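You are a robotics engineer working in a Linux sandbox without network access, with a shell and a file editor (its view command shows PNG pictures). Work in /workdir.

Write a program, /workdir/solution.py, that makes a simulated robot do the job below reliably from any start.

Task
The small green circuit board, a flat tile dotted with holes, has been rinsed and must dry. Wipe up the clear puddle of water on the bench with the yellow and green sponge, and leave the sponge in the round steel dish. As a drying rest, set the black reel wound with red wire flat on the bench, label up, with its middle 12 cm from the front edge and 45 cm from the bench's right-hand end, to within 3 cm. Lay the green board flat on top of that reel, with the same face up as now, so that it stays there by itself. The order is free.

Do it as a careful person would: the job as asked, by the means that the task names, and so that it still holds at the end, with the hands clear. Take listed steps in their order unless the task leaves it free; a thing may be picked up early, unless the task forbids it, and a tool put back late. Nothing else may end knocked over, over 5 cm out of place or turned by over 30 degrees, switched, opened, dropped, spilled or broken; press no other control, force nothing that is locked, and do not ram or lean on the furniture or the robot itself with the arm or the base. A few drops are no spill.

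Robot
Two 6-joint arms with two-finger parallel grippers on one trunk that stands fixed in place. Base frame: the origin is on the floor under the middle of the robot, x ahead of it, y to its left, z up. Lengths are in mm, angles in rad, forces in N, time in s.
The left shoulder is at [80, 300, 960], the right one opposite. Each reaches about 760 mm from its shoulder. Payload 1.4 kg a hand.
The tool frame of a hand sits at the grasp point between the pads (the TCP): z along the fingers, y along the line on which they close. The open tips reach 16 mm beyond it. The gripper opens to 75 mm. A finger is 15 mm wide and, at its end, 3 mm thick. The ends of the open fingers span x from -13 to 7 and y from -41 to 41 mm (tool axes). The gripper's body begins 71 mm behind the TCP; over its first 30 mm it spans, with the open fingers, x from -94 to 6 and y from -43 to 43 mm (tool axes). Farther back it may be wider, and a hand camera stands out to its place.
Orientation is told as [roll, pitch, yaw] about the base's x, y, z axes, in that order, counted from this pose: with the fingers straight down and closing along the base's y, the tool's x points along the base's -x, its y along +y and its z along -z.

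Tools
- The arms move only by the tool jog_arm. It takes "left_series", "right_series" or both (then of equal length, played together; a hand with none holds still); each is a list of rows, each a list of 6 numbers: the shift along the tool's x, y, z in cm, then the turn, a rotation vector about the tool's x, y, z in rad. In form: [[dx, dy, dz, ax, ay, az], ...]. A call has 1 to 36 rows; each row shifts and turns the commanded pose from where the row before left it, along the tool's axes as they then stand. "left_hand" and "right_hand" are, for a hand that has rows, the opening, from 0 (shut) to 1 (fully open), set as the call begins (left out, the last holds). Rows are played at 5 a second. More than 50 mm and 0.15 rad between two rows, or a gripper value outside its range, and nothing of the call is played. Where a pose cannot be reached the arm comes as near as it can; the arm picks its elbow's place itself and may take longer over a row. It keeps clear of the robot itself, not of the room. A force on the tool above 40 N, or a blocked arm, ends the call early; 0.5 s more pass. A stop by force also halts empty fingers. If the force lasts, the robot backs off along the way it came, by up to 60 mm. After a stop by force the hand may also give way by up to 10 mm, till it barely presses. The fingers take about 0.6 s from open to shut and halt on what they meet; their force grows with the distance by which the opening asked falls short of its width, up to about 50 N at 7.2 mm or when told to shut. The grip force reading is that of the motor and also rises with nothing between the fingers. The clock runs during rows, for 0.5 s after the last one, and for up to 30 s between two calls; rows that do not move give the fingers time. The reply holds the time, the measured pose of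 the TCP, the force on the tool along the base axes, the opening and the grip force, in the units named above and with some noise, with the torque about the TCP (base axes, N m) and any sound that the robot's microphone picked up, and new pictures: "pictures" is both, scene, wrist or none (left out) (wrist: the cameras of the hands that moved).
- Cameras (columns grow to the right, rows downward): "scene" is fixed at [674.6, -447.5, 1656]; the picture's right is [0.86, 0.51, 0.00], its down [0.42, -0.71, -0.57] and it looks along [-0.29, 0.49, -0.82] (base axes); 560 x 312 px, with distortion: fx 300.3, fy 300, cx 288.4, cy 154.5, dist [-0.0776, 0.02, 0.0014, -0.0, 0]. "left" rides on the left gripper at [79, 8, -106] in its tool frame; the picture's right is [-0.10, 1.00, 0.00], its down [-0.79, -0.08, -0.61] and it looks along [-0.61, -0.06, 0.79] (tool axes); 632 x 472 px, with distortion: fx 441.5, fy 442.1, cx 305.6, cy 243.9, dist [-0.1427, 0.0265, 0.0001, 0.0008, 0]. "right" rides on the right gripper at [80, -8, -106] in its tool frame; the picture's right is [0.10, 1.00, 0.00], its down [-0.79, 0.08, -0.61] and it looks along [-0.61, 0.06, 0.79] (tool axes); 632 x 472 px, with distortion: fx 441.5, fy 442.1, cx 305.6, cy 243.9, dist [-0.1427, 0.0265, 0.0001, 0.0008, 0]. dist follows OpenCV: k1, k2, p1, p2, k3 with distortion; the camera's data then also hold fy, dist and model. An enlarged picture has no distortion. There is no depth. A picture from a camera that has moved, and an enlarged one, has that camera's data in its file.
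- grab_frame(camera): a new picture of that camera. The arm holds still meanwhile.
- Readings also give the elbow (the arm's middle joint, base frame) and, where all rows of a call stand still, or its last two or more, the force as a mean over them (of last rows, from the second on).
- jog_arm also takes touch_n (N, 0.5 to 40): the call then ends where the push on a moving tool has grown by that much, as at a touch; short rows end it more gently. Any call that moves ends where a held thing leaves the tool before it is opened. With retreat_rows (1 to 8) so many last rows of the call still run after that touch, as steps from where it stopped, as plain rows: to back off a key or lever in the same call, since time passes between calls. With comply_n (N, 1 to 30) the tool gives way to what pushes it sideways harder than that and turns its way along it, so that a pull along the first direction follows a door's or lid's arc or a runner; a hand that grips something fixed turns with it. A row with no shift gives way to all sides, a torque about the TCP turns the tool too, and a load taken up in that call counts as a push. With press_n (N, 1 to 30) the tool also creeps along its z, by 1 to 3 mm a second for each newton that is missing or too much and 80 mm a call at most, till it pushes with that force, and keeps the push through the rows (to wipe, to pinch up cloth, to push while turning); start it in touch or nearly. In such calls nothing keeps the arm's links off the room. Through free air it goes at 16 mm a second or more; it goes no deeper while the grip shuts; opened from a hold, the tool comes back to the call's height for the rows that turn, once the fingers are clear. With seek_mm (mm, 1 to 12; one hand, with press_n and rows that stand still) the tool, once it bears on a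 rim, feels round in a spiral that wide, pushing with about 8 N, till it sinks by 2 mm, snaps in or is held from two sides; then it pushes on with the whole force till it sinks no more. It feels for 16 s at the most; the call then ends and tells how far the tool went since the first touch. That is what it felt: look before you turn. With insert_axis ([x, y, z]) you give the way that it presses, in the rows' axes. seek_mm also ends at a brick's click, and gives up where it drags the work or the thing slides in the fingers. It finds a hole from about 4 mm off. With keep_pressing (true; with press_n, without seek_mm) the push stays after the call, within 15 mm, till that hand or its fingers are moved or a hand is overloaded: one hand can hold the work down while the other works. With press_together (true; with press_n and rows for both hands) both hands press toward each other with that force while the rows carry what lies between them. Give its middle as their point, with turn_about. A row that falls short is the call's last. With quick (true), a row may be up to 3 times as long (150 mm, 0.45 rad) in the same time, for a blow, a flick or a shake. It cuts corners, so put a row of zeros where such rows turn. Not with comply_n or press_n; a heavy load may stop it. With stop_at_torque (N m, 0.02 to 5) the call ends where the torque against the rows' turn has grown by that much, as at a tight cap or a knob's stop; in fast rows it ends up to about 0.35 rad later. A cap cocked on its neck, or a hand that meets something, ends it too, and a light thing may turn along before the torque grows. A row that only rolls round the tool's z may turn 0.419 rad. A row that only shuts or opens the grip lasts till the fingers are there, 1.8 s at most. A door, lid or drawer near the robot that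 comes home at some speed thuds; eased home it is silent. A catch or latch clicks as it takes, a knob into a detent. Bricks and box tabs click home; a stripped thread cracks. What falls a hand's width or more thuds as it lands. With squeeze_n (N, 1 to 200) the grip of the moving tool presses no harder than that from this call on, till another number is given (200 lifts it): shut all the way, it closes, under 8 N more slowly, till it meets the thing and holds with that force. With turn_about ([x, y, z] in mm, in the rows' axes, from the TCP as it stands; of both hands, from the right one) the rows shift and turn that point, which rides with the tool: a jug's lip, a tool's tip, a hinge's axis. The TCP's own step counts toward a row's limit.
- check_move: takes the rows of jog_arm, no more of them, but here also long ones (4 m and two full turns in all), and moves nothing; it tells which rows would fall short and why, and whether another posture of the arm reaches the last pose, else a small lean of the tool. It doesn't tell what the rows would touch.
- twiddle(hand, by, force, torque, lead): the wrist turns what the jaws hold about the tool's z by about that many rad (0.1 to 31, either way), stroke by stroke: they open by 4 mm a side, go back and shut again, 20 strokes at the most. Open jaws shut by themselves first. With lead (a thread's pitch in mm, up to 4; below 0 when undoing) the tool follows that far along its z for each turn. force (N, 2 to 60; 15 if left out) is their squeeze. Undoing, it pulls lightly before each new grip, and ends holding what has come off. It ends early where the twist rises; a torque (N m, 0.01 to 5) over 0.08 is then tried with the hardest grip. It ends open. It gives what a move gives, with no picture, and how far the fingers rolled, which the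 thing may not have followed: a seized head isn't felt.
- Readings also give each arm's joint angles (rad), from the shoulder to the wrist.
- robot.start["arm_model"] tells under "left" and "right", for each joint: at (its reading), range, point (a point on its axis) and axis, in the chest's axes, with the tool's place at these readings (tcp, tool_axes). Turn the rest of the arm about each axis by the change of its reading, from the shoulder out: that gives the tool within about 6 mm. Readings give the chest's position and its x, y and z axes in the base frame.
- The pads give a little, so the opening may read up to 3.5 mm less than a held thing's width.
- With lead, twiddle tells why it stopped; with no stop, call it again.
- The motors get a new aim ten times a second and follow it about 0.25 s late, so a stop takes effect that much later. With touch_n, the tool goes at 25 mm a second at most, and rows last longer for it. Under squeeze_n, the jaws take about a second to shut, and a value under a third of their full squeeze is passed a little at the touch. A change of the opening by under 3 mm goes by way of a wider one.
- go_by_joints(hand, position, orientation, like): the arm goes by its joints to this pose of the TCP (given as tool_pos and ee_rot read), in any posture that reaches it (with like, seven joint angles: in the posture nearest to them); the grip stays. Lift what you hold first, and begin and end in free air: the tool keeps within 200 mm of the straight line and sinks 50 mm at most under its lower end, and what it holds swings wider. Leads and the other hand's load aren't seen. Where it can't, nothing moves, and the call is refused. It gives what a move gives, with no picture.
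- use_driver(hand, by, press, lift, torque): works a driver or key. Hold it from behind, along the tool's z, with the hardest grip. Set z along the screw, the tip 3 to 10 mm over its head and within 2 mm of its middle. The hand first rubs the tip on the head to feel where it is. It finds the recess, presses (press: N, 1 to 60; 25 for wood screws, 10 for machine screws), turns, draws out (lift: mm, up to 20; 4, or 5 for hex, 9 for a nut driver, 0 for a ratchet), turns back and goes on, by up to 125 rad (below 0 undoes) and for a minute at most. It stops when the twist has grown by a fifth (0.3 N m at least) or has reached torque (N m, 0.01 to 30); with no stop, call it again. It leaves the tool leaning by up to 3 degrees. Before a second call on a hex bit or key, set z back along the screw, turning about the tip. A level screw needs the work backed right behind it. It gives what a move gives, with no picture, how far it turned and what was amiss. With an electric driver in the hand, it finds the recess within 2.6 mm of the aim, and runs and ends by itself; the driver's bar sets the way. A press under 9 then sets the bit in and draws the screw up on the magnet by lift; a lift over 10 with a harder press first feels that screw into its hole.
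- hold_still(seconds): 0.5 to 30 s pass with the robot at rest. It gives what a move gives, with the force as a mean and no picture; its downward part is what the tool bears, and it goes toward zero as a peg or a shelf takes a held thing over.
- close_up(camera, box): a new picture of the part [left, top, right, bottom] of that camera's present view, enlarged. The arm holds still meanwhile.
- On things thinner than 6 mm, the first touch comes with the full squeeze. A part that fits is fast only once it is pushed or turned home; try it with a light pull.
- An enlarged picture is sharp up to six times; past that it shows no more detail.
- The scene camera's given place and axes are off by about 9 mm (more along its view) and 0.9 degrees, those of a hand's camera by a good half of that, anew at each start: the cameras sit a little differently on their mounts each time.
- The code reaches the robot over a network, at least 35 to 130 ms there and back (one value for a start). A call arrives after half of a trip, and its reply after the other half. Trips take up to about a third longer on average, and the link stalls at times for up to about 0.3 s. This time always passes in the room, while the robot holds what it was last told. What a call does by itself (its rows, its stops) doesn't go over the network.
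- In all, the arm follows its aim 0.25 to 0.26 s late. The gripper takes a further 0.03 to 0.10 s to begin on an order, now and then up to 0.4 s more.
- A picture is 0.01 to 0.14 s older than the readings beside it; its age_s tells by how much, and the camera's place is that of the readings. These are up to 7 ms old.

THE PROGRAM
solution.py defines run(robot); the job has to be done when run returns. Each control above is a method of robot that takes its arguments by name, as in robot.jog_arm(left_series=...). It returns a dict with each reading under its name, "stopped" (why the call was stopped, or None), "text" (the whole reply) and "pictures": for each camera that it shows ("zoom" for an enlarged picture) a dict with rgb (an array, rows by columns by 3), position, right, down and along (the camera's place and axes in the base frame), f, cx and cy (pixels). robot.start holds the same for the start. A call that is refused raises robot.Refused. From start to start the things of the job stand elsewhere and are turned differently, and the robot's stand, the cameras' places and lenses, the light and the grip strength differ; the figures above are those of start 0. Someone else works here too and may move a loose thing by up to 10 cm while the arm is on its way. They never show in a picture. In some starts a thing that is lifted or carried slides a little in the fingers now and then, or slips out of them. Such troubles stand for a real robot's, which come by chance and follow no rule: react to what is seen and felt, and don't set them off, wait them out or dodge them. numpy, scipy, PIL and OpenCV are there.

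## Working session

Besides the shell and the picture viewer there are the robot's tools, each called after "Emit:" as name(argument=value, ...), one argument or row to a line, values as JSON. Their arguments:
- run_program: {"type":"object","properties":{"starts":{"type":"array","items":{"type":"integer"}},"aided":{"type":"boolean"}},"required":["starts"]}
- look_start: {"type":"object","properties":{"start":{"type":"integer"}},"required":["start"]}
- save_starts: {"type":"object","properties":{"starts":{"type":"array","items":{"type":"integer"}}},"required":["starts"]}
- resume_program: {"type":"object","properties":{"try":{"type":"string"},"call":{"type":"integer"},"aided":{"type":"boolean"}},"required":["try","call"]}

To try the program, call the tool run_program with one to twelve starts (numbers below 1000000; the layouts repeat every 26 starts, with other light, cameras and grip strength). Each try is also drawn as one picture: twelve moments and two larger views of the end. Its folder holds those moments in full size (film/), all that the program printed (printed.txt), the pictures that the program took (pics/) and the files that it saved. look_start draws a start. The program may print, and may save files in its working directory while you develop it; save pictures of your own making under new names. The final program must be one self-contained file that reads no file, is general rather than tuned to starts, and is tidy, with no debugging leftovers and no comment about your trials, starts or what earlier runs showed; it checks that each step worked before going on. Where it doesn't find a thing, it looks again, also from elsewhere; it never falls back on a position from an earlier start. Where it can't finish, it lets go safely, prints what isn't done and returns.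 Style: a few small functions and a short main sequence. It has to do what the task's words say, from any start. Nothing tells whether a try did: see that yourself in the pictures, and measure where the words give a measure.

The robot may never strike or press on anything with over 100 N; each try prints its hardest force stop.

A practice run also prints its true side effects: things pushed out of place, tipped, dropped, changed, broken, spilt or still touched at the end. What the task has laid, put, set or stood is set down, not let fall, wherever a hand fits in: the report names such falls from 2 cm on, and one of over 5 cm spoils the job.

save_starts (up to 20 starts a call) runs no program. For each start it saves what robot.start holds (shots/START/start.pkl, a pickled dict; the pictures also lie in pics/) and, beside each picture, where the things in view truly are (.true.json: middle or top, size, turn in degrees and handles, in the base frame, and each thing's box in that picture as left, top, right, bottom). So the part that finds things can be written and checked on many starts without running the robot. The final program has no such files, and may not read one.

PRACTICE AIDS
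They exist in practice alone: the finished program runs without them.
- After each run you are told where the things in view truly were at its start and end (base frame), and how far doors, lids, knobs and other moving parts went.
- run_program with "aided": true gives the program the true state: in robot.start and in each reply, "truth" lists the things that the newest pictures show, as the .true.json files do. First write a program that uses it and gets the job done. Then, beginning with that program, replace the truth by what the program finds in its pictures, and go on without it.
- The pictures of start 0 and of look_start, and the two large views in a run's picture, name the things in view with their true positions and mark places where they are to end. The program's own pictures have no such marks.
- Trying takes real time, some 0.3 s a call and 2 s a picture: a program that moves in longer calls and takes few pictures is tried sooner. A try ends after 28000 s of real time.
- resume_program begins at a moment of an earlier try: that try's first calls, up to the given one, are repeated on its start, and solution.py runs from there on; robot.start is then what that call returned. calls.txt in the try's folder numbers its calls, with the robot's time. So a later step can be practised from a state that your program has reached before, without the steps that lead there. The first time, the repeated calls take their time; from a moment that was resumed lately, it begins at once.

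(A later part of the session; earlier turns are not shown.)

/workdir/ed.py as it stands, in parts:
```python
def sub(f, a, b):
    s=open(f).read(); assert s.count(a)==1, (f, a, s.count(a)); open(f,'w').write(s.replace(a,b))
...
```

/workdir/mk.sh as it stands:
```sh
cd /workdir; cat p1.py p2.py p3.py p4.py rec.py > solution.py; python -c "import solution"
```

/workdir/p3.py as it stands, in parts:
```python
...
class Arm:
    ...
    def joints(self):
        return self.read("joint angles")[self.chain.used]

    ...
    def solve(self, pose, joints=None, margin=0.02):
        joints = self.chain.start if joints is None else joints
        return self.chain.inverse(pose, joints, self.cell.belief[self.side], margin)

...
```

```bash
cd /workdir && cat p2.py
```

```text
def find_fingertips(grey):
    """The two fingertips in a hand camera's picture in which the open fingers are the dark things."""
    grey = cv2.GaussianBlur(grey, (0, 0), 0.8)[:350]
    tips = []
    for column in (135, 465):
        level = 0.65 * np.median(grey[332:, column - 8:column + 8]) + 0.35 * np.median(grey[120:200, 250:350])
        labels = cv2.connectedComponents((grey < level).astype(np.uint8))[1]
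        rows, columns = np.nonzero(labels == labels[340, column])
        top = rows < rows.min() + 6
        tips.append([columns[top].mean(), rows[top].mean()])
    return np.array(tips)


def fit_mount(views):
    """Learn how a hand camera sits on its mount, from where its pictures show the fingertips."""
    view, belief = views[0], views[0].belief
    greys = [v.rgb.mean(2) / np.percentile(v.rgb.mean(2), 75) for v in views]
    tips = find_fingertips(np.max(greys, 0))

    def misfit(mean):
        tcp, axes = view.tool(mean)
        return (view.project(TIP * [[1, -1, 1], [1, 1, 1]] @ axes.T + tcp, mean) - tips).ravel()

    mean = belief.mean
    for _ in range(3):
        mean, cov = kalman_step(belief.mean, belief.cov, mean, belief.at[view.side][-6:], misfit, np.full(4, 0.7))
    if np.abs(misfit(mean)).max() > 1.5 or np.abs(mean - belief.mean).max() > 30:
        return False
    belief.mean, belief.cov = mean, cov
    return True


def likeness(name, rgb):
    """A grey picture that is brighter on the thing than round it."""
    return -rgb[..., 1] if name == "reel" else rgb[..., 1] - rgb[..., 0]


def outline_samples(view, name, mean, count=90):
    """Points of the thing's own frame that lie on its outline in the picture, and the outward normals there."""
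    points = OUTLINE[name]
    pixels = view.project(placed(points, mean[view.belief.at["seen"]]), mean)
    first = cv2.convexHull(pixels.astype(np.float32), returnPoints=False).ravel()
    second = np.roll(first, -1)
    sides = pixels[second] - pixels[first]
    lengths = np.linalg.norm(sides, axis=1) * (points[first, 2] == points[second, 2]) + 1e-9
    along = np.interp(np.arange(0.5, count) / count * lengths.sum(), np.r_[0, lengths.cumsum()], range(len(first) + 1))
    side, share = along.astype(int), along[:, None] % 1
    normals = sides[side, ::-1] * [1, -1] / np.linalg.norm(sides[side], axis=1)[:, None]
    return points[first[side]] * (1 - share) + points[second[side]] * share, normals


def find_edges(grey, pixels, normals, reach):
    """Where the picture falls off most steeply along each normal, and how steeply."""
    steps = np.linspace(-1.5, 1.5, 61) * reach
    lines = pixels[:, None] + steps[None, :, None] * normals[:, None]
    profile = map_coordinates(grey, lines.T[::-1], order=1, mode="nearest").T
    fall = -gaussian_filter1d(profile, 3, axis=1, order=1) * np.exp(-0.5 * (steps / reach) ** 2)
    best = fall.argmax(1)
    return pixels + steps[best, None] * normals, fall.max(1) * 7.5


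def fit_outline(view, name, guess, slack, least):
    """Fit a thing near the guess (x, y, z, yaw); slack tells how far its height and tilt may be off.

    Returns the share of its visible outline that fits, and the mean and covariance that follow.
    The share is zero unless `least` of the 90 points on the outline fit.
    """
    belief, seen = view.belief, view.belief.at["seen"]
    size_error = {"sponge": 0.015, "board": 0.004, "reel": 0.01}[name]
    spread = [50, 50, slack[0], 1e-3 if name == "reel" else 1, slack[1], slack[1], size_error]
    prior, prior_cov = belief.restarted("seen", np.r_[guess, 0, 0, 0], spread)
    mean, scale = prior, view.scale(guess[:3])
    grey = cv2.GaussianBlur(likeness(name, view.rgb), (0, 0), 0.8)
    if name == "board":
        grey = cv2.morphologyEx(grey, cv2.MORPH_CLOSE, np.ones((int(1.5 * scale) * 2 + 1,) * 2))
    for reach in np.maximum(np.array([9, 7, 5, 3.5, 2.5, 1.5, 1.5]) * scale, 3):
        points, normals = outline_samples(view, name, mean)
        pixels = view.project(placed(points, mean[seen]), mean)
        edges, steep = find_edges(grey, pixels, normals, reach)
        visible = view.sees(pixels) & view.sees(edges)
        use = visible & (steep > max(4, 0.25 * np.percentile(steep, 70)))
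        if use.sum() < 25:
            return 0, None, None

        def misfit(state):
            return ((view.project(placed(points, state[seen]), state) - edges) * normals).sum(1)[use]

        for _ in range(2):
            noise = 0.3 * reach * (1 + (misfit(mean) / (0.6 * reach)) ** 2)
            mean, cov = kalman_step(prior, prior_cov, mean, np.r_[belief.at[view.side], seen], misfit, noise)
    strain = (mean - prior) @ np.linalg.solve(prior_cov + 1e-10 * np.eye(len(mean)), mean - prior)
    fitting = (np.abs(misfit(mean)) < max(1.0, 0.8 * scale)).sum()
    share = fitting / visible.sum()
    dbg(name, view.side, 'share %.2f strain %.1f vis %d rms %.2f' % (share, strain, visible.sum(), np.median(np.abs(misfit(mean))) / scale), mean[seen].round(3))
    return share * (strain < 30 and fitting >= least), mean, cov


def gap(name, points, place):
    """How far points lie outside the thing's footprint."""
    local = (points[..., :2] - place[:2]) @ turn(UP * place[3])[:2, :2]
    if name in ("reel", "dish"):
        return np.linalg.norm(local, axis=-1) - SIZE[name][0] / 2
    return (np.abs(local) - np.array(SIZE[name][:2]) / 2).max(-1)


def is_red(rgb):
    return (rgb[..., 0] > 1.7 * rgb[..., 1] + 8) & (rgb[..., 2] > 0.65 * rgb[..., 1])


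def search_red(view, low, high, z):
    """Where the reel may stand, by the patches of red that may be the near side of its wire."""
    points, rgb, seen = view.from_above(low, high, z + 10)
    count, labels = cv2.connectedComponents((is_red(rgb) & seen).astype(np.uint8))
    patches = sorted((points[labels == label][:, :2] for label in range(1, count)), key=len, reverse=True)
    middles = [patch.mean(0) for patch in patches[:5] if len(patch) > 15]
    return [np.r_[middle + 17 * unit(middle - view.pose()[0][:2]), z, 0] for middle in middles]


def search_green(view, name, low, high, z):
    """The likeliest few places of the sponge or the board, by colour and shape."""
    points, rgb, seen = view.from_above(low, high, z + SIZE[name][2])
    if seen.sum() < 400:
        return []
    tone = likeness(name, np.log(cv2.GaussianBlur(rgb, (0, 0), 1) + 3))
    like = np.where(seen, np.clip((tone - np.median(tone[seen]) - 0.05) / 0.15, 0, 1), 0.4).astype(np.float32)
    grid = np.dstack(np.mgrid[-70:71:2, -70:71:2])
    yaws, scores = np.arange(0, np.pi, 12 * DEG), []
    for yaw in yaws:
        outside = gap(name, grid, np.array([0, 0, 0, yaw]))
        core, border = outside < -3, (outside > 4) & (outside < 14)
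        kernel = core / core.sum() - border / border.sum()
        scores.append(cv2.filter2D(like, -1, kernel.astype(np.float32)))
    best = np.max(scores, 0)
    peaks = np.argwhere((best == cv2.dilate(best, np.ones((25, 25)))) & (best > 0.3))
    peaks = sorted(map(tuple, peaks), key=lambda peak: -best[peak])[:3]
    return [np.r_[points[peak][:2], z, yaws[np.argmax([score[peak] for score in scores])]] for peak in peaks]


def search(view, name, low, high, z):
    """Guesses (x, y, z, yaw) of where a thing stands at the height z between two corners."""
    return search_red(view, low, high, z) if name == "reel" else search_green(view, name, low, high, z)


def shows_red(view, place):
    """Whether there is red wire on what was fitted as the reel."""
    return is_red(view.rgb[view.covered_by(placed(OUTLINE["reel"], place)) & view.clear]).mean() > 0.004


def find_thing(view, name, guesses):
    """Mean and covariance after the best of the guesses (place, slack, least) that fit, or None."""
    best, fit = 0.8, None
    for guess in guesses:
        share, mean, cov = fit_outline(view, name, *guess)
        if share > best and (name != "reel" or shows_red(view, mean[view.belief.at["seen"]])):
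            best, fit = share + 0.04, (mean, cov)
            if share > 0.9:
                break
    return fit


def find_dish(view, low, high, least=0.7):
    """Where the circle of the dish's rim fits best, and how well; `least` is the share of it to be seen."""
    grid = np.mgrid[-80:80.1:1.25, -80:80.1:1.25]
    rim = np.exp(-0.5 * ((np.hypot(*grid) - 73.5) / 1.5) ** 2)
    rim, angle = rim / rim.sum(), 2 * np.arctan2(grid[1], grid[0])
    points, rgb, seen = view.from_above(np.add(low, -80), np.add(high, 80), BENCH_Z + SIZE["dish"][2], 1.25)
    dx, dy = np.gradient(np.log(rgb.mean(2) + 10))
    xx, yy, xy = (cv2.GaussianBlur(part, (0, 0), 1.0) for part in (dx * dx, dy * dy, dx * dy))
    weight = seen / (xx + yy + 0.02 ** 2)
    score = (cv2.filter2D((xx - yy) * weight, -1, rim * np.cos(angle))
             + cv2.filter2D(2 * xy * weight, -1, rim * np.sin(angle)))
    score = (score / np.maximum(cv2.filter2D(seen * 1.0, -1, rim), least))[64:-64, 64:-64]
    peak = np.unravel_index(score.argmax(), score.shape)
    dbg("dish", view.side, points[64:, 64:][peak], "%.2f" % score[peak])
    return score[peak], np.r_[points[64:, 64:][peak][:2], BENCH_Z, 0]


def find_water(view, low, high, things, least):
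    """Points of the bench between two corners that are tinted by water, in patches of `least` mm2 or more."""
    points, rgb, seen = view.from_above(low, high, BENCH_Z, 1.5)
    camera = view.pose()[0]
    for name, place in things.items():
        for height in np.linspace(0, SIZE[name][2], 4):
            seen &= gap(name, points + (camera - points) * height / (camera[2] - BENCH_Z), place) > 6
    if seen.sum() < 500:
        return []
    tone = np.log(cv2.GaussianBlur(rgb, (0, 0), 1.2) + 1)
    tone -= np.median(tone[seen], 0)
    blue, green = tone[..., 2] - tone[..., 0], tone[..., 1] - tone[..., 0]
    other = ~seen | (tone[..., 1] < -0.45) | (green > 0.14) | (blue < -0.12)
    wet = (blue > 0.035) & (cv2.dilate(other.astype(np.uint8), np.ones((5, 5))) == 0)
    wet = cv2.morphologyEx(wet.astype(np.uint8), cv2.MORPH_OPEN, np.ones((3, 3)))
    count, labels, stats, _ = cv2.connectedComponentsWithStats(wet)
    patches = []
    for label in range(1, count):
        patch = labels == label
        border = (cv2.dilate(patch.astype(np.uint8), np.ones((11, 11))) > 0) & ~patch
        step = np.median(blue[patch]) - np.median(blue[border])
        if stats[label, 4] * 1.5 ** 2 >= least:
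            dbg("water", points[patch].mean(0).round(), stats[label, 4] * 2.25, "step %.3f other %.2f" % (step, other[border].mean()))
            if step > 0.03 and other[border].mean() < 0.25:
                patches.append(points[patch])
    return sorted(patches, key=len, reverse=True)


def shows_film(view, water):
    """Whether the bench is still darker inside the outline of the water than just outside it."""
    outline = cv2.convexHull(water[:, :2].astype(np.float32))[:, 0]
    outward = (outline - outline.mean(0)) / np.linalg.norm(outline - outline.mean(0), axis=1)[:, None]
    pairs = np.array([np.c_[outline + k * outward, np.full(len(outline), BENCH_Z)] for k in (-5, 5)])
    rgb, seen = view.colours(pairs, 2)
    step = np.log(rgb[0].mean(1) + 1) - np.log(rgb[1].mean(1) + 1)
    dbg("film", seen.all(0).mean(), np.percentile(step, [10, 25, 50, 75, 90]).round(3))
    return seen.all(0).mean() < 0.6 or np.median(step[seen.all(0)]) < -0.015


def find_bench_side(views, low, high, z, axis):
    """Offset and slope of the bench's side across which `axis` (0 for x, 1 for y) leads onto it, or None."""
    found = []
    for view in views:
        points, rgb, seen = view.from_above(low, high, z)
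        rise = gaussian_filter1d(np.log(rgb[..., 2] + 10), 1.2, axis=axis, order=1)
        rise *= cv2.erode(seen.astype(np.uint8), np.ones((7, 7)))
        found.append(points[(rise > 0.03) & (rise >= np.roll(rise, 1, axis)) & (rise >= np.roll(rise, -1, axis))])
    across, along = np.vstack(found)[:, [axis, 1 - axis]].T
    lines = [(offset, slope) for slope in np.arange(-0.06, 0.061, 0.005) for offset in np.arange(low[axis], high[axis])]
    votes = [np.sum(np.abs(across - offset - slope * along) < 2.5) for offset, slope in lines]
    offset, slope = lines[np.argmax(votes)]
    near = np.abs(across - offset - slope * along) < 3.5
    dbg("side", axis, offset, slope, max(votes), len(across))
    return np.polyfit(along[near], across[near], 1)[::-1] if max(votes) > 20 else None
```

```bash
cd /workdir && cat p3.py
```

```text
# ---------------------------------------------------------------- moving

class Trouble(Exception):
    """A step has not worked."""


def between(first, second, share):
    return first[0] + (second[0] - first[0]) * share, first[1] @ turn(turn_vector(first[1].T @ second[1]) * share)


def distance(first, second, lever=230):
    """How far two poses are apart; a turn counts as the way of a lever's end."""
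    return max(np.linalg.norm(second[0] - first[0]), lever * np.linalg.norm(turn_vector(first[1].T @ second[1])))


def shifted(pose, shift):
    return pose[0] + shift, pose[1]


def backed(pose, back, up=0.0):
    """The pose drawn back along the fingers and raised."""
    return shifted(pose, up * UP - back * pose[1][:, 2])


class Arm:
    """Moves one arm to true poses, as far as the belief knows them."""

    def __init__(self, cell, side):
        self.cell, self.side, self.chain = cell, side, Chain(cell.robot.start, side)
        self.load = None

    def read(self, name):
        return np.array(self.cell.reply[f"{self.side}_{name}"])

    def joints(self):
        return self.read("joint angles")[self.chain.used]

    def pose(self):
        return self.chain.true_pose(read_pose(self.cell.reply, self.side), self.joints(), self.cell.belief[self.side])

    def heading(self, point):
        """The direction from the shoulder to a point."""
        x, y = point[:2] - self.chain.points[0, :2]
        return math.atan2(y, x)

    def solve(self, pose, joints=None, margin=0.02):
        joints = self.chain.start if joints is None else joints
        return self.chain.inverse(pose, joints, self.cell.belief[self.side], margin)

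    def reaches(self, *poses):
        return all(self.solve(pose, margin=0.06)[1] < 1 for pose in poses)

    def jog(self, rows, **options):
        reply = self.cell.reply = self.cell.robot.jog_arm(**{self.side + "_series": rows}, **options)
        if "out of reach" in reply["text"]: dbg("REACH", self.side, [l for l in reply["text"].split("\n") if "out of reach" in l])
        if reply["stopped"]:
            raise Trouble(reply["stopped"])
        if self.load and self.read("gripper_width") < GRIP[self.load].least:
            raise Trouble(f"the {self.load} is not in the fingers")

    def play(self, path, step, **options):
        """Go through these joint readings in rows of `step` mm at most."""
        poses = [self.chain.forward(path[0])]
        for first, second in zip(path, path[1:]):
            marks = [self.chain.forward(joints) for joints in np.linspace(first, second, 5)]
            count = int(4 * max(map(distance, marks, marks[1:])) / step) + 1
            poses += [self.chain.forward(joints) for joints in np.linspace(first, second, count + 1)[1:]]
        rows = [[*a[1].T @ (b[0] - a[0]) / 10, *turn_vector(a[1].T @ b[1])] for a, b in zip(poses, poses[1:])]
        rows = np.vstack([rows, np.zeros(6)]).tolist()
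        self.cell.belief.drift(self.side, np.abs(np.diff(path, axis=0)).sum())
        for i in range(0, len(rows), 36):
            self.jog(rows[i:i + 36], **options)

    def swing(self, pose):
        """Go up out of the things' way, then by the joints through free air."""
        here = self.pose()
        if here[0][2] < BENCH_Z + 75:
            self.line(backed(here, 20, 12), backed(here, 20, max(12, BENCH_Z + 75 - here[0][2])))
        self.play([self.solve(self.pose(), self.joints(), 0)[0], self.solve(pose)[0]], 30)

    def line(self, *poses, step=15, **options):
        """Go in straight lines through the poses."""
        last = self.pose()
        path = [self.solve(last, self.joints(), 0)[0]]
        for pose in poses:
            count = int(distance(last, pose) / (0.9 * step)) + 1
            for share in np.arange(1, count + 1) / count:
                path.append(self.solve(between(last, pose, share), path[-1])[0])
            last = pose
        self.play(path, step, **options)

    def settle(self, pose, within, tries=4):
        """Go to the pose, and take up what the soft joints leave over."""
        for _ in range(tries):
            if distance(self.pose(), pose, 100) > within:
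                self.line(pose, step=10)
                dbg("   settle", (self.pose()[0] - pose[0]).round(1), (turn_vector(self.pose()[1] @ pose[1].T) / DEG).round(1), self.read("force"))

    def grip(self, width, force=15, load=None):
        """Open the fingers to a width, or shut them on a load."""
        self.load = load
        self.jog([[0.0] * 6] * 7, squeeze_n=force, **{self.side + "_hand": width / OPEN})
        dbg("grip", width, self.read("gripper_width"), self.read("grip_force"))


# ---------------------------------------------------------------- looking

HOME = {"left": (np.array([270.0, 330, 1000]), tool_axes(0, 0)),
        "right": (np.array([290.0, -300, 1010]), tool_axes(0, 0))}
LOOKOUTS = {"left": [(440, 220), (500, 80), (500, -60)], "right": [(440, -280), (500, -130), (500, 40)]}
CAMERA = np.array([79.0, 0, -106])
NEAR, FAR = np.array([290.0, -420.0]), np.array([720.0, 420.0])
FLAT, LOOSE = (0.5, 0.2 * DEG), (6, 6 * DEG)
RAISED = {"sponge": 12, "board": 24}


class Cell:
    """The robot and what it knows of the bench."""

    def __init__(self, robot):
        self.robot, self.reply, self.belief = robot, robot.start, Belief()
        self.left, self.right = Arm(self, "left"), Arm(self, "right")
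        self.seen, self.loose = set(), set()
        self.dish = self.corner = self.water = None

    def place(self, name):
        return self.dish if name == "dish" else self.belief[name]

    def things(self, but=None):
        return {name: self.place(name) for name in sorted(self.seen - {but})}

    def other(self, arm):
        return self.left if arm is self.right else self.right

    def look(self, arm):
        picture = self.robot.grab_frame(camera=arm.side)["pictures"][arm.side]
        return View(picture, arm.side, self.reply, self.belief, arm.chain)

    def adopt(self, name, fit):
        if fit:
            self.belief.mean, self.belief.cov = fit
            self.belief.merge(name)
            self.seen.add(name)
        dbg("spot", name, self.belief["seen"].round(2) if fit else None)
        return bool(fit)

    def guesses_near(self, name, least):
        place = self.belief[name]
        if place[2] < BENCH_Z + 3 or name not in self.loose:
            yield np.r_[place[:2], BENCH_Z, place[3]], FLAT, least
        if name in self.loose:
            yield place, LOOSE, least

    def guesses_far(self, view, name, least):
        yield from ((place, FLAT, least) for place in search(view, name, NEAR, FAR, BENCH_Z))
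        if name in self.loose:
            yield from ((place, LOOSE, least) for place in search(view, name, NEAR, FAR, BENCH_Z + RAISED[name]))

    def confirm(self, view, name, least=40):
        """Find a thing again near the place where it is believed to be."""
        return self.adopt(name, find_thing(view, name, self.guesses_near(name, least)))

    def discover(self, view, name):
        """Find a thing anywhere in a picture that shows it whole."""
        return self.adopt(name, find_thing(view, name, self.guesses_far(view, name, 80)))

    def spot(self, view, name):
        """Find a thing where it was, or else anywhere in a picture."""
        if name == "dish":
            return self.spot_dish([view])
        near = self.guesses_near(name, 50) if name in self.seen else []
        return self.adopt(name, find_thing(view, name, itertools.chain(near, self.guesses_far(view, name, 68))))

    def spot_dish(self, views):
        score, place = max((find_dish(view, NEAR, FAR) for view in views), key=lambda found: found[0])
        if score > 0.5:
            self.dish, self.seen = place, self.seen | {"dish"}
        return score > 0.5

    def touch(self, name, place):
        """A hand moves a thing to about this place; the sponge and the board may then lie raised and tilted."""
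        self.belief.expect(name, place)
        self.loose |= RAISED.keys() & {name}


def park(arm):
    if not arm.load and distance(arm.pose(), HOME[arm.side]) > 40:
        arm.swing(HOME[arm.side])


def face(cell, arm, point, away=300):
    """A picture that shows a point of the bench well, clear of the fingers, from as near as the arm gets."""
    park(cell.other(arm))
    for far, lean in itertools.product(range(away, 900, 50), np.arange(0, 41, 5) * DEG):
        axes = tool_axes(arm.heading(np.array(point)), lean)
        pose = np.r_[point[:2], BENCH_Z] - axes @ (CAMERA + far * np.array([-0.38, 0, 0.925])), axes
        if pose[0][2] > BENCH_Z + 80 and arm.reaches(pose):
            arm.swing(pose)
            break
    return cell.look(arm)


def locate(cell, name):
    """Look for a thing where it was last, and then all over the bench."""
    arms = [cell.right, cell.left] if name in ("sponge", "dish") else [cell.left, cell.right]
    arms = [arm for arm in arms if not arm.load]
    looks = [(arm, cell.place(name), away) for arm in arms for away in (280, 380) if name in cell.seen]
    looks += [(arm, (x + more, y), 350) for more in (0, 120) for arm in arms for x, y in LOOKOUTS[arm.side]]
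    for arm, point, away in looks:
        view = face(cell, arm, point, away)
        if cell.spot(view, name):
            return view
    raise Trouble(f"the {name} is not to be seen")


def look_round(cell, arm, shift):
    """Pictures of the arm's half of the bench; they also tell how its camera sits."""
    arm.swing(HOME[arm.side])
    views = [cell.look(arm)] + [face(cell, arm, np.add(point, shift), 350) for point in LOOKOUTS[arm.side]]
    if not fit_mount(views):
        raise Trouble(f"the {arm.side} camera does not show its fingertips")
    for view in views:
        view.mask_hand()
    return views


def find_corner(cell, views):
    """The bench's front right corner."""
    front = find_bench_side(views, (230, -340), (480, 300), BENCH_Z - 30, 0)
    if front is None:
        raise Trouble("the bench's front edge is not to be seen")
    for y in (-410, -370, -450):
        view = face(cell, cell.right, (front[0] + 60, y), 350)
        end = find_bench_side([view], (front[0] + 15, -560), (front[0] + 180, -280), BENCH_Z - 3, 1)
        if end is not None:
            y = end @ [1, front[0] + 80]
            return np.array([front @ [1, y + 450], y, BENCH_Z, 0])
    raise Trouble("the bench's end is not to be seen")


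def find_puddle(cell, views):
    """The points of the puddle: the largest patch of water that a closer look bears out."""
    low, high = cell.corner[:2] + [10, 20], cell.corner[:2] + [280, 900]
    patches = [patch for view in views for patch in find_water(view, low, high, cell.things(), 500)]
    for patch in sorted(patches, key=len, reverse=True)[:3]:
        view = face(cell, cell.left, patch.mean(0))
        near = find_water(view, np.maximum(patch.mean(0)[:2] - 100, low), patch.mean(0)[:2] + 100, cell.things(), 500)
        if near:
            return near[0]
    raise Trouble("the puddle is not to be seen")


def take_stock(cell, views):
    for view, name in itertools.product(views, ("reel", "board", "sponge")):
        cell.discover(view, name)
    cell.spot_dish(views[4:])


def survey(cell, shift):
    """Learn how the cameras sit and where everything is, from lookouts shifted by so much."""
    cell.belief, cell.seen = Belief(), set()
    views = look_round(cell, cell.left, shift) + look_round(cell, cell.right, shift)
    take_stock(cell, views)
    for name in sorted(SIZE.keys() - cell.seen):
        locate(cell, name)
    cell.corner = find_corner(cell, views)
    cell.water = find_puddle(cell, views)
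    dbg("SURVEY", cell.corner, cell.things(), cell.water.mean(0), len(cell.water))
    return True
```

```bash
cd /workdir && cat p4.py; cat rec.py
```

```text
# ---------------------------------------------------------------- planning

# The TCP's place behind a thing's middle and over its foot, the squeeze (N) and the least width in the fingers.
Grip = namedtuple("Grip", "back height force least")
GRIP = {"sponge": Grip(8, 25, 8, 25), "reel": Grip(0, 20, 15, 35), "board": Grip(2, 17.5, 15, 55)}
# Balls that hold the hand, in tool axes: x, y, z and radius. The last is the camera.
HAND = np.array([[0, 40, 8, 8], [0, -40, 8, 8], [-8, 46, -22, 14], [-8, -46, -22, 14], [84, 0, -110, 25]])
LEANS = np.array([20, 25, 30, 15, 35, 40, 10, 45, 5, 50]) * DEG


def wrapped(angle):
    """The same direction of a line, within a quarter turn of zero."""
    return (angle + np.pi / 2) % np.pi - np.pi / 2


def grip_pose(name, place, heading, lean):
    return place[:3] + turn(UP * heading) @ [-GRIP[name].back, 0, GRIP[name].height], tool_axes(heading, lean)


def is_clear(balls, things):
    """Whether balls (x, y, z, radius) touch none of the things."""
    low = balls[:, 2] - balls[:, 3]
    return not any(((gap(name, balls, place) < balls[:, 3]) & (low < place[2] + SIZE[name][2])).any()
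                   for name, place in things.items())


def hand_is_clear(pose, things):
    balls = np.c_[HAND[:, :3] @ pose[1].T + pose[0], HAND[:, 3]]
    return is_clear(balls, things) and balls[-1, 2] - balls[-1, 3] > BENCH_Z + 5


def has_room(name, place, things, margin):
    """Whether a thing at this place keeps a margin to the others."""
    corners = placed(OUTLINE[name] * [1, 1, 0], np.r_[place, 0, 0, 0])
    edge = np.linspace(corners, np.roll(corners, 1, 0), 5).reshape(-1, 3)
    return is_clear(np.c_[edge, np.full(len(edge), margin)], things)


def spots_near(cell, place, radii):
    """Places on the front part of the bench round a place, the nearest first."""
    spots = [np.r_[place[:2] + shift[:2], BENCH_Z, place[3]] for r in radii for shift in ring(r, 0, 8 if r else 1)]
    return [spot for spot in spots if 55 < spot[0] - cell.corner[0] < 225 and spot[1] - cell.corner[1] > 80]


def headings(arm, name, place):
    """The headings from which the fingers can take a thing."""
    straight = arm.heading(place)
    if name == "reel":
        return straight + np.array([0, 25, -25, 50, -50]) * DEG
    return [straight + wrapped(place[3] + (np.pi / 2 if name == "board" else 0) - straight)]


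def goal_pose(arm, name, goal, lean):
    """The pose in which the arm holds a thing at the goal; the soft sponge may be tilted to get there."""
    for more in np.array([0, 5, 10] if name == "sponge" else [0]) * DEG:
        pose = grip_pose(name, goal, arm.heading(goal), lean + more)
        if arm.reaches(backed(pose, -5, 30)):
            break
    return pose


def plan_grip(cell, name, place, goals):
    """An arm, a heading and a lean with which a thing can be taken from a place to the goals, or None."""
    things = cell.things(but=name)
    arms = [cell.right] if name == "sponge" else [cell.left, cell.right]
    for arm, lean in itertools.product(arms, LEANS[LEANS < 41 * DEG]):
        for heading in headings(arm, name, place):
            pose = grip_pose(name, place, heading, lean)
            if (hand_is_clear(pose, things) and arm.reaches(backed(pose, -5, 30), backed(pose, 60, 12))
                    and all(arm.reaches(backed(goal_pose(arm, name, goal, lean), -5, 30)) for goal in goals)):
                return arm, heading, lean
    return None


def plan_nudge(cell, name, goals):
    """An arm, two poses and the new place, to slide and turn a thing to where it can be taken, or None."""
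    place, things = cell.belief[name], cell.things(but=name)
    taker = cell.right if name == "sponge" else cell.left
    for spot, share in itertools.product([place] + spots_near(cell, place, (45, 90)), (1, 0.7)):
        angle = share * (taker.heading(spot) - headings(taker, name, spot)[0])
        if not plan_grip(cell, name, spot + [0, 0, 0, angle], goals):
            continue
        for angle in np.clip(angle, -np.array([50, 25]) * DEG, np.array([50, 25]) * DEG):
            way = np.linspace(place, spot + [0, 0, 0, angle], 7)
            if not all(has_room(name, stop, things, 3) for stop in way[1:]):
                continue
            for arm, lean in itertools.product((taker, cell.other(taker)), LEANS):
                first = arm.heading(way[3]) - angle / 2
                poses = [(stop[:3] + (SIZE[name][2] + 10) * UP, tool_axes(first + stop[3] - place[3], lean))
                         for stop in way[::3]]
                if all(hand_is_clear(pose, things) and arm.reaches(backed(pose, -5, 20)) for pose in poses):
                    return arm, poses[0], poses[-1], way[-1]
    return None


# ---------------------------------------------------------------- handling

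def hover(cell, arm, name, pose):
    """Look at a thing from over it; whether it is still about where it was."""
    park(cell.other(arm))
    before = cell.belief[name]
    arm.swing(backed(pose, 60, 12))
    if not cell.spot(cell.look(arm), name):
        locate(cell, name)
        return False
    return np.linalg.norm(cell.belief[name][:2] - before[:2]) < 15


def nudge(cell, name, goals):
    """Slide and turn a thing with two fingertips on its top."""
    plan = plan_nudge(cell, name, goals)
    if not plan:
        raise Trouble(f"the {name} lies where no hand can take it")
    arm, first, last, place = plan
    dbg("NUDGE", arm.side, first[0], last[0], place - cell.belief[name], np.degrees(np.arccos(-first[1][2, 2])))
    before = cell.belief[name]
    if hover(cell, arm, name, backed(first, -10)):
        first, last = (shifted(pose, (cell.belief[name] - before)[:3] * [1, 1, 0]) for pose in (first, last))
        arm.grip(SIZE[name][1] - 24)
        arm.settle(shifted(first, 18 * UP), 3)
        arm.settle(first, 3, tries=2)
        cell.belief.expect(name, place)
        arm.line(last, step=10)
        arm.line(shifted(arm.pose(), 35 * UP))
        arm.grip(OPEN)
        locate(cell, name)


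def close_in(cell, arm, name, heading, lean):
    """Lower the open fingers round a thing, after one more look from just over it; whether they got there."""
    def pose(height):
        place = cell.belief[name]
        nearest = heading + wrapped(headings(arm, name, place)[0] - heading)
        return shifted(grip_pose(name, place, heading if name == "reel" else nearest, lean), height * UP)

    over = SIZE[name][2] + 10
    arm.settle(pose(over), 2.5)
    before = cell.belief[name]
    if not cell.confirm(cell.look(arm), name) or np.linalg.norm(cell.belief[name][:2] - before[:2]) > 10:
        dbg("MOVED", name)
        return False
    arm.settle(pose(over), 1.2)
    target = pose(0)
    cell.touch(name, cell.belief[name])
    arm.settle(target, 1.5)
    dbg("AT", name, (arm.pose()[0] - target[0]) @ turn(UP * heading), arm.read("force"))
    return arm.pose()[0][2] - target[0][2] < (3 if name == "board" else 6)


def take(cell, name, goals):
    """Pick a thing up so that it can be brought to the goals; the arm that holds it and its lean."""
    for _ in range(8):
        plan = plan_grip(cell, name, cell.belief[name], goals)
        if not plan:
            nudge(cell, name, goals)
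            continue
        arm, heading, lean = plan
        dbg("PLAN", name, arm.side, round(heading / DEG), round(lean / DEG))
        pose = grip_pose(name, cell.belief[name], heading, lean)
        if hover(cell, arm, name, pose) and close_in(cell, arm, name, heading, lean):
            arm.grip(0, GRIP[name].force, load=name)
            return arm, lean
    raise Trouble(f"the {name} could not be taken")


def held_place(arm, pose):
    """About where the load is with the tool at this pose."""
    grip, heading = GRIP[arm.load], math.atan2(-pose[1][0, 1], pose[1][1, 1])
    yaw = heading + (np.pi / 2 if arm.load == "board" else 0)
    return np.r_[pose[0] + turn(UP * heading) @ [grip.back, 0, -grip.height], yaw]


def carry(cell, arm, pose):
    """Take the load to over the pose in short legs, each as low as the things near it allow."""
    things, start = cell.things(but=arm.load), arm.pose()
    legs = int(distance(start, pose) / 50) + 1

    def stop(leg, lift):
        position, axes = between(start, pose, np.clip(leg / legs, 0, 1))
        return np.r_[position[:2], BENCH_Z + GRIP[arm.load].height + lift], axes

    def is_free(place):
        return ("dish" in things and hand_is_clear(shifted(place, -10 * UP), things)
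                and has_room(arm.load, held_place(arm, place), things, 15))

    for leg in range(legs + 1):
        near = np.linspace(leg - 1, leg + 1, 7)
        lift = next((lift for lift in (24, 34, 45) if all(is_free(stop(at, lift)) for at in near)), 57)
        arm.line(stop(leg, lift))
        dbg("   leg", leg, lift, (arm.pose()[0] - stop(leg, lift)[0]).round(1))
        if leg in (0, legs):
            arm.settle(stop(leg, lift), 4, tries=2)
        cell.belief.expect(arm.load, held_place(arm, arm.pose()))


def set_down(cell, arm, pose, slack):
    """Lower the load to the pose and let go, unless it meets something more than `slack` too high."""
    name = arm.load
    arm.settle(shifted(pose, (slack + 4) * UP), 1.5)
    arm.settle(shifted(pose, -1 * UP), 1.5, tries=3)
    dbg("DOWN", name, (arm.pose()[0] - pose[0]).round(1), arm.read("force"))
    if arm.pose()[0][2] - pose[0][2] > slack:
        raise Trouble(f"the {name} does not come down")
    cell.belief.expect(name, held_place(arm, pose))
    arm.grip(OPEN)
    arm.line(backed(arm.pose(), 25, 15), step=8)


def lay_aside(cell, arm):
    """Lay the load on a free part of the bench, well away from the reel's goal; failing that, where it is."""
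    lean, things = math.acos(-arm.pose()[1][2, 2]), cell.things(but=arm.load)
    here = held_place(arm, arm.pose())
    near = reel_goal(cell) + [30, 100, 0, 0] if arm is cell.left and cell.water is None else here
    for spot in spots_near(cell, near, (0, 30, 60, 90, 120, 150)):
        pose = grip_pose(arm.load, spot, arm.heading(spot), lean)
        if (np.linalg.norm((spot - reel_goal(cell))[:2]) > 90 and has_room(arm.load, held_place(arm, pose), things, 25)
                and hand_is_clear(pose, things) and arm.reaches(pose)):
            carry(cell, arm, pose)
            return set_down(cell, arm, pose, 20)
    return set_down(cell, arm, shifted(arm.pose(), (BENCH_Z - here[2]) * UP), 50)


def recover(cell):
    """After trouble: lay down what is still held and open the hands."""
    for arm in (cell.left, cell.right):
        with suppress(Trouble, cell.robot.Refused):
            if arm.load and arm.read("gripper_width") >= GRIP[arm.load].least:
                lay_aside(cell, arm)
        if arm.load:
            cell.belief.expect(arm.load, held_place(arm, arm.pose()) * [1, 1, 0, 1] + [0, 0, BENCH_Z, 0])
        with suppress(Trouble, cell.robot.Refused):
            if arm.load or arm.read("gripper_width") < OPEN - 2:
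                arm.grip(OPEN)


# ---------------------------------------------------------------- the job

def reel_goal(cell):
    return cell.corner + [120, 450, 0, 0]


def wipe(cell, arm, lean):
    """Rub the sponge to and fro over the puddle until the other hand's camera shows it dry."""
    water = cell.water
    for _ in range(3):
        middle = (water.min(0) + water.max(0)) / 2
        pose = goal_pose(arm, "sponge", middle, lean)
        across = pose[1][:, 1]
        for start in (shifted(pose, 25 * across), shifted(pose, -25 * across)):
            carry(cell, arm, start)
            arm.settle(shifted(start, 2 * UP), 3, tries=2)
            strokes = [shifted(pose, (pose[0] - start[0]) * k) for k in (2, -2, 2, -2, 0)]
            arm.line(*strokes, press_n=2, insert_axis=(pose[1].T @ -UP).tolist())
            dbg("WIPED", (arm.pose()[0] - pose[0]).round(1), arm.read("force"), arm.read("gripper_width"))
        carry(cell, arm, goal_pose(arm, "sponge", middle + 180 * unit(cell.dish[:3] - middle), lean))
        view = face(cell, cell.other(arm), middle)
        view.hide(placed(slab(120, 90, 8, 0, 50), np.r_[held_place(arm, arm.pose()), 0, 0, 0]))
        park(cell.other(arm))
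        rest = find_water(view, np.maximum(middle[:2] - 80, cell.corner[:2] + 10), middle[:2] + 80, cell.things("sponge"), 60)
        if not rest and not shows_film(view, cell.water):
            cell.water = None
            return
        water = np.vstack(rest) if rest else cell.water
    raise Trouble("the bench is still wet")


def stow(cell, arm, lean):
    """Lay the sponge in the dish, after a look from over it that the dish is still there."""
    pose = goal_pose(arm, "sponge", cell.dish, lean)
    carry(cell, arm, pose)
    view = cell.look(arm)
    view.hide(placed(slab(104, 76, 8, -3, 36), np.r_[held_place(arm, arm.pose()), 0, 0, 0]))
    score, dish = find_dish(view, cell.dish[:2] - 18, cell.dish[:2] + 18, least=0.25)
    if score < 0.5:
        cell.seen.remove("dish")
        raise Trouble("the dish is not where it was")
    set_down(cell, arm, shifted(pose, (dish - cell.dish)[:3] + 9 * UP), 14)


def clean_up(cell):
    goals = [cell.dish] + ([] if cell.water is None else [cell.water.mean(0)])
    arm, lean = take(cell, "sponge", goals)
    if cell.water is not None:
        wipe(cell, arm, lean)
    stow(cell, arm, lean)


def is_clean(cell):
    if "dish" not in cell.seen:
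        locate(cell, "dish")
    view = locate(cell, "sponge")
    if gap("dish", cell.belief["sponge"], cell.dish) > 0:
        return False
    if not cell.spot(view, "dish"):
        locate(cell, "dish")
    offset = (cell.belief["sponge"] - cell.dish)[:3]
    dbg("IN DISH", offset)
    return cell.water is None and np.linalg.norm(offset[:2]) < 22 and offset[2] < 24


def set_reel(cell):
    goal, board = reel_goal(cell), cell.belief["board"]
    if gap("board", cell.belief["reel"], board) < 20 or gap("board", goal, board) < 45:
        locate(cell, "board")
        return lay_aside(cell, take(cell, "board", [])[0])
    arm, lean = take(cell, "reel", [goal])
    pose = goal_pose(arm, "reel", goal, lean)
    carry(cell, arm, pose)
    set_down(cell, arm, pose, 14)


def is_reel_set(cell):
    covered = cell.belief["board"][2] > BENCH_Z + 3
    if covered:
        view = locate(cell, "board")
        hide_board(cell, view)
        covered = cell.confirm(view, "reel", least=22)
    if not covered:
        locate(cell, "reel")
    dbg("REEL OFF", cell.belief["reel"] - reel_goal(cell))
    return np.linalg.norm((cell.belief["reel"] - reel_goal(cell))[:2]) < (20 if covered else 12)


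def board_goal(cell):
    """The board's place on the reel, with its feet hanging round the flange."""
    return np.r_[cell.belief["reel"][:2], BENCH_Z + RAISED["board"], 0]


def hide_board(cell, view):
    view.hide(placed(slab(75, 55, 1, -2, 10), cell.belief["seen"]))


def lay_board(cell):
    arm, lean = take(cell, "board", [board_goal(cell)])
    carry(cell, arm, goal_pose(arm, "board", board_goal(cell), lean))
    view = cell.look(arm)
    if not cell.confirm(view, "board"):
        raise Trouble("the board does not sit well in the fingers")
    level = turn([*-cell.belief["seen"][4:6], 0])
    hide_board(cell, view)
    if not cell.confirm(view, "reel", least=22):
        raise Trouble("the reel is not where it was")
    position, axes = arm.pose()
    set_down(cell, arm, (board_goal(cell)[:3] + level @ (position - cell.belief["board"][:3]), level @ axes), 6)


def is_board_laid(cell):
    """Whether the board lies on the reel's middle; the wire's end on the flange tilts it a little."""
    locate(cell, "board")
    tilt = np.linalg.norm(cell.belief["seen"][4:6])
    offset = (cell.belief["board"] - board_goal(cell))[:3]
    dbg("ON REEL", offset, tilt / DEG)
    return np.linalg.norm(offset[:2]) < 10 and abs(offset[2]) < 7 and tilt < 8 * DEG


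STEPS = {"wiping up and leaving the sponge in the dish": (is_clean, clean_up),
         "setting the reel in its place": (is_reel_set, set_reel),
         "laying the board on the reel": (is_board_laid, lay_board)}


def attempt(cell, action, *arguments):
    """What the action gives, or None after trouble."""
    try:
        return action(cell, *arguments)
    except (Trouble, cell.robot.Refused) as trouble:
        print("Trouble:", trouble); dbg("TROUBLE", trouble)
        recover(cell)
        return None


def work(cell, tries):
    """Check the steps in turn and do the first that is not done and has tries left; else the steps not done."""
    undone = []
    for step, (is_done, do) in STEPS.items():
        if attempt(cell, is_done):
            continue
        if tries[step]:
            tries[step] -= 1
            attempt(cell, do)
            return None
        undone.append(step)
    return undone


def withdraw(cell):
    park(cell.left)
    park(cell.right)


def run(robot):
    cell, undone = Cell(robot), list(STEPS)
    if any(attempt(cell, survey, shift) for shift in ((0, 0), (-50, 40), (60, -40))):
        tries, undone = dict.fromkeys(STEPS, 7), None
        while undone is None:
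            undone = work(cell, tries)
    attempt(cell, withdraw)
    for step in undone:
        print("Not done:", step)


class _Rec:
    def __init__(s, robot):
        s._r = robot; s.start = robot.start; s.Refused = robot.Refused; s.log = [('start', {}, s._strip(robot.start))]
    def _strip(s, r):
        r = dict(r); r['pictures'] = {c: {k: v for k, v in p.items() if k != 'rgb'} for c, p in r.get('pictures', {}).items()}
        return r
    def __getattr__(s, name):
        def call(**k):
            r = getattr(s._r, name)(**k); s.log.append((name, k, s._strip(r))); return r
        return call


_run = run
def run(robot):
    import pickle, builtins
    np.set_printoptions(linewidth=200, suppress=True)
    rec = _Rec(robot); out = open('dbg.txt', 'w')
    builtins.dbg = lambda *a: print(len(rec.log) - 1, *a, file=out, flush=True)
    try: _run(rec)
    finally: pickle.dump(rec.log, open('log.pkl', 'wb'))
```

```bash
cd /workdir && cat t8.py ed.py summ.py && ls runs | tail -20
```

```text
from dev import *
import time,json
from top import truth
M=src('p1.py','p2.py','p3.py','p4.py'); D=M.DEG
for s in range(26):
    st=pickle.load(open(f'shots/{s}/start.pkl','rb'))
    R=type('R',(),{'start':st}); cell=M.Cell(R); T=truth(s)
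    b=T['green practice board']['centre']; fx,ry=b[0]-220,b[1]-510
    c=np.array(T['sponge']['corners'])[:,:2]; e=[c[1]-c[0],c[2]-c[1]]; e.sort(key=lambda v:-np.linalg.norm(v))
    cell.belief.expect('sponge',[*T['sponge']['centre'][:2],860,np.arctan2(e[0][1],e[0][0])]); cell.belief.expect('board',[*b[:2],860,np.pi/2]); cell.belief.expect('reel',[fx+180,ry+630,860,0])
    cell.dish=np.r_[T['steel parts dish']['centre'][:2],860.,0]; cell.seen={'sponge','board','reel','dish'}; cell.corner=np.array([fx,ry,860,0])
    goals=[cell.dish,np.array([fx+80,ry+540,860])]; t=time.time(); o=[]
    f=lambda p:p and (p[0].side[0],round(p[1]/D),round(p[2]/D))
    for k in range(4):
        p=M.plan_grip(cell,'sponge',cell.belief['sponge'],goals)
        if p: break
        n=M.plan_nudge(cell,'sponge',goals)
        if not n: o.append('STUCK'); break
        o.append((n[0].side[0],((n[3]-cell.belief['sponge'])*[1,1,1,1/D]).round().tolist(),round(np.arccos(-n[1][1][2,2])/D))); cell.belief.expect('sponge',n[3])
    o.append(f(p)); 
    if p: o.append([round(np.arccos(-M.goal_pose(p[0],'sponge',g,p[2])[1][2,2])/D) for g in goals])
    cell.belief.expect('sponge',cell.dish); g=M.reel_goal(cell)
    o.append(f(M.plan_grip(cell,'reel',cell.belief['reel'],[g]))); cell.belief.expect('reel',g)
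    o.append(f(M.plan_grip(cell,'board',cell.belief['board'],[M.board_goal(cell)])))
    print(s,*o,round(time.time()-t,1))
def sub(f, a, b):
    s=open(f).read(); assert s.count(a)==1, (f, a, s.count(a)); open(f,'w').write(s.replace(a,b))
def fn(f, start, end, new):
    s=open(f).read(); assert s.count(start)==1,(start,s.count(start)); a=s.index(start); b=s.index(end,a+1) if end else len(s)
    open(f,'w').write(s[:a]+new+s[b:])
import sys,glob,re
for run in sorted(sum((glob.glob('runs/'+a+'*') for a in sys.argv[1:]),[])):
    out=[]; legs=[]
    for l in open(run+'/dbg.txt'):
        w=l.replace('[',' ').replace(']',' ').split()
        if len(w)<2: continue
        f=lambda a:','.join('%.0f'%float(x) for x in a)
        if w[1]=='AT': out.append('@%s(%s)'%(w[2][0],f(w[3:6])))
        elif w[1]=='DOWN': out.append('v%s(%s)'%(w[2][0],f(w[5:6])))
        elif w[1]=='grip' and w[2]=='0': out.append('g%.0f'%float(w[3]))
        elif w[1]=='WIPED': out.append('w%.0f'%float(w[-1]))
        elif w[1]=='NUDGE': out.append('NUDGE')
        elif w[1]=='MOVED': out.append('MOVED@'+w[0])
        elif w[1]=='REACH': out.append('REACH@'+w[0])
        elif w[1]=='TROUBLE': out.append('!%s:%s!'%(w[0],' '.join(w[2:9])))
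        elif w[1]=='film': out.append('f%s'%w[5])
        elif w[1]=='leg' and w[2]!='0': legs.append(float(w[6]))
        elif w[1:3]==['ON','REEL'] and float(w[5])>-15: out.append('ON(%s|%.1f)'%(f(w[3:6]),float(w[6])))
    print(run[5:],' '.join(out),'sag%.0f'%min(legs or [0]))
010_start74
011_start53
011_start55
011_start56
011_start57
011_start58
011_start60
011_start61
011_start62
011_start63
011_start64
011_start65
012_start53
012_start60
012_start64
012_start65
012_start66
012_start67
012_start68
012_start69
```

```bash
cd /workdir && python t8.py > /tmp/a.txt; python - <<'E'
from ed import *
sub('p3.py','''        return all(self.solve(pose, margin=0.06)[1] < 1 for pose in poses)
''','''        """Whether the arm gets to all these poses with its elbow well bent."""
        return all(short < 1 and joints[2] > 0.5 for joints, short in (self.solve(pose, margin=0.06) for pose in poses))
''')
E
python t8.py > /tmp/b.txt; cat /tmp/a.txt; echo; diff <(cut -d' ' -f1-60 /tmp/a.txt | sed 's/ [0-9.]*$//') <(sed 's/ [0-9.]*$//' /tmp/b.txt)
```

```text
0 ('r', 56, 20) [20, 20] ('l', -12, 20) ('l', 0, 20) 0.0
1 ('r', 24, 20) [20, 25] ('l', -11, 20) ('l', 0, 25) 0.1
2 ('r', [-32.0, 32.0, 0.0, -50.0], 40) ('r', 34, 30) [30, 40] ('l', -4, 20) ('l', 0, 30) 0.5
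3 ('r', -23, 25) [25, 35] ('l', -5, 20) ('l', 0, 20) 0.1
4 ('r', -21, 20) [20, 25] ('l', -11, 20) ('l', 0, 25) 0.1
5 ('r', 109, 20) [20, 20] ('l', -12, 20) ('l', 0, 20) 0.0
6 ('r', 23, 20) [20, 20] ('l', -12, 20) ('l', 0, 20) 0.0
7 ('r', [0.0, 0.0, 0.0, -50.0], 20) ('r', 52, 20) [20, 20] ('l', -12, 20) ('l', 0, 20) 0.1
8 ('r', [0.0, 0.0, 0.0, 50.0], 20) ('r', 2, 20) [20, 25] ('l', -11, 20) ('l', 0, 25) 0.2
9 ('r', 101, 20) [20, 20] ('l', -12, 20) ('l', 0, 20) 0.0
10 ('r', 23, 20) [20, 20] ('l', -12, 20) ('l', 0, 20) 0.0
11 ('r', 5, 20) [20, 20] ('l', -17, 20) ('l', 0, 30) 0.1
12 ('r', 95, 35) [35, 35] ('l', -17, 20) ('l', 0, 30) 0.1
13 ('r', 0, 25) [25, 25] ('l', -11, 20) ('l', 0, 25) 0.1
14 ('r', [0.0, 0.0, 0.0, -50.0], 25) ('r', 40, 25) [25, 25] ('l', -11, 20) ('l', 0, 25) 0.2
15 ('r', 24, 25) [25, 35] ('l', -5, 20) ('l', 0, 20) 0.1
16 ('r', 5, 20) [20, 25] ('l', -11, 20) ('l', 0, 25) 0.1
17 ('r', -10, 20) [20, 20] ('l', -12, 20) ('l', 0, 20) 0.0
18 ('r', 16, 20) [20, 20] ('l', -17, 20) ('l', 0, 30) 0.1
19 ('r', 61, 20) [20, 25] ('l', -11, 20) ('l', 0, 25) 0.1
20 ('r', 21, 20) [20, 25] ('l', -11, 20) ('l', 0, 25) 0.1
21 ('r', 125, 20) [20, 20] ('l', -12, 20) ('l', 0, 20) 0.0
22 ('r', [0.0, 0.0, 0.0, 50.0], 30) ('r', 5, 30) [30, 40] ('l', -4, 20) ('l', 0, 30) 0.3
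23 ('r', 52, 35) [35, 35] ('l', -5, 20) ('l', 0, 20) 0.1
24 ('r', [0.0, 0.0, 0.0, 30.0], 35) ('r', 18, 30) [30, 35] ('l', -5, 20) ('l', 0, 20) 0.2
25 ('r', -10, 25) [25, 35] ('l', -5, 20) ('l', 0, 20) 0.1

3c3
< 2 ('r', [-32.0, 32.0, 0.0, -50.0], 40) ('r', 34, 30) [30, 40] ('l', -4, 20) ('l', 0, 30)
---
> 2 ('r', [-64.0, 64.0, 0.0, -25.0], 40) ('r', [0.0, 0.0, 0.0, -25.0], 35) ('r', 33, 30) [30, 40] ('l', -4, 20) ('l', 0, 35)
14,15c14,15
< 13 ('r', 0, 25) [25, 25] ('l', -11, 20) ('l', 0, 25)
< 14 ('r', [0.0, 0.0, 0.0, -50.0], 25) ('r', 40, 25) [25, 25] ('l', -11, 20) ('l', 0, 25)
---
> 13 ('r', 0, 30) [30, 30] ('l', -11, 20) ('l', 0, 25)
> 14 ('r', [0.0, 0.0, 0.0, -50.0], 30) ('r', 40, 25) [25, 25] ('l', -11, 20) ('l', 0, 25)
23c23
< 22 ('r', [0.0, 0.0, 0.0, 50.0], 30) ('r', 5, 30) [30, 40] ('l', -4, 20) ('l', 0, 30)
---
> 22 ('r', [0.0, 0.0, 0.0, 50.0], 30) ('r', 5, 30) [30, 40] ('l', -4, 20) ('l', 0, 35)
```

```bash
cd /workdir && sh mk.sh
```

```text
(no output)
```

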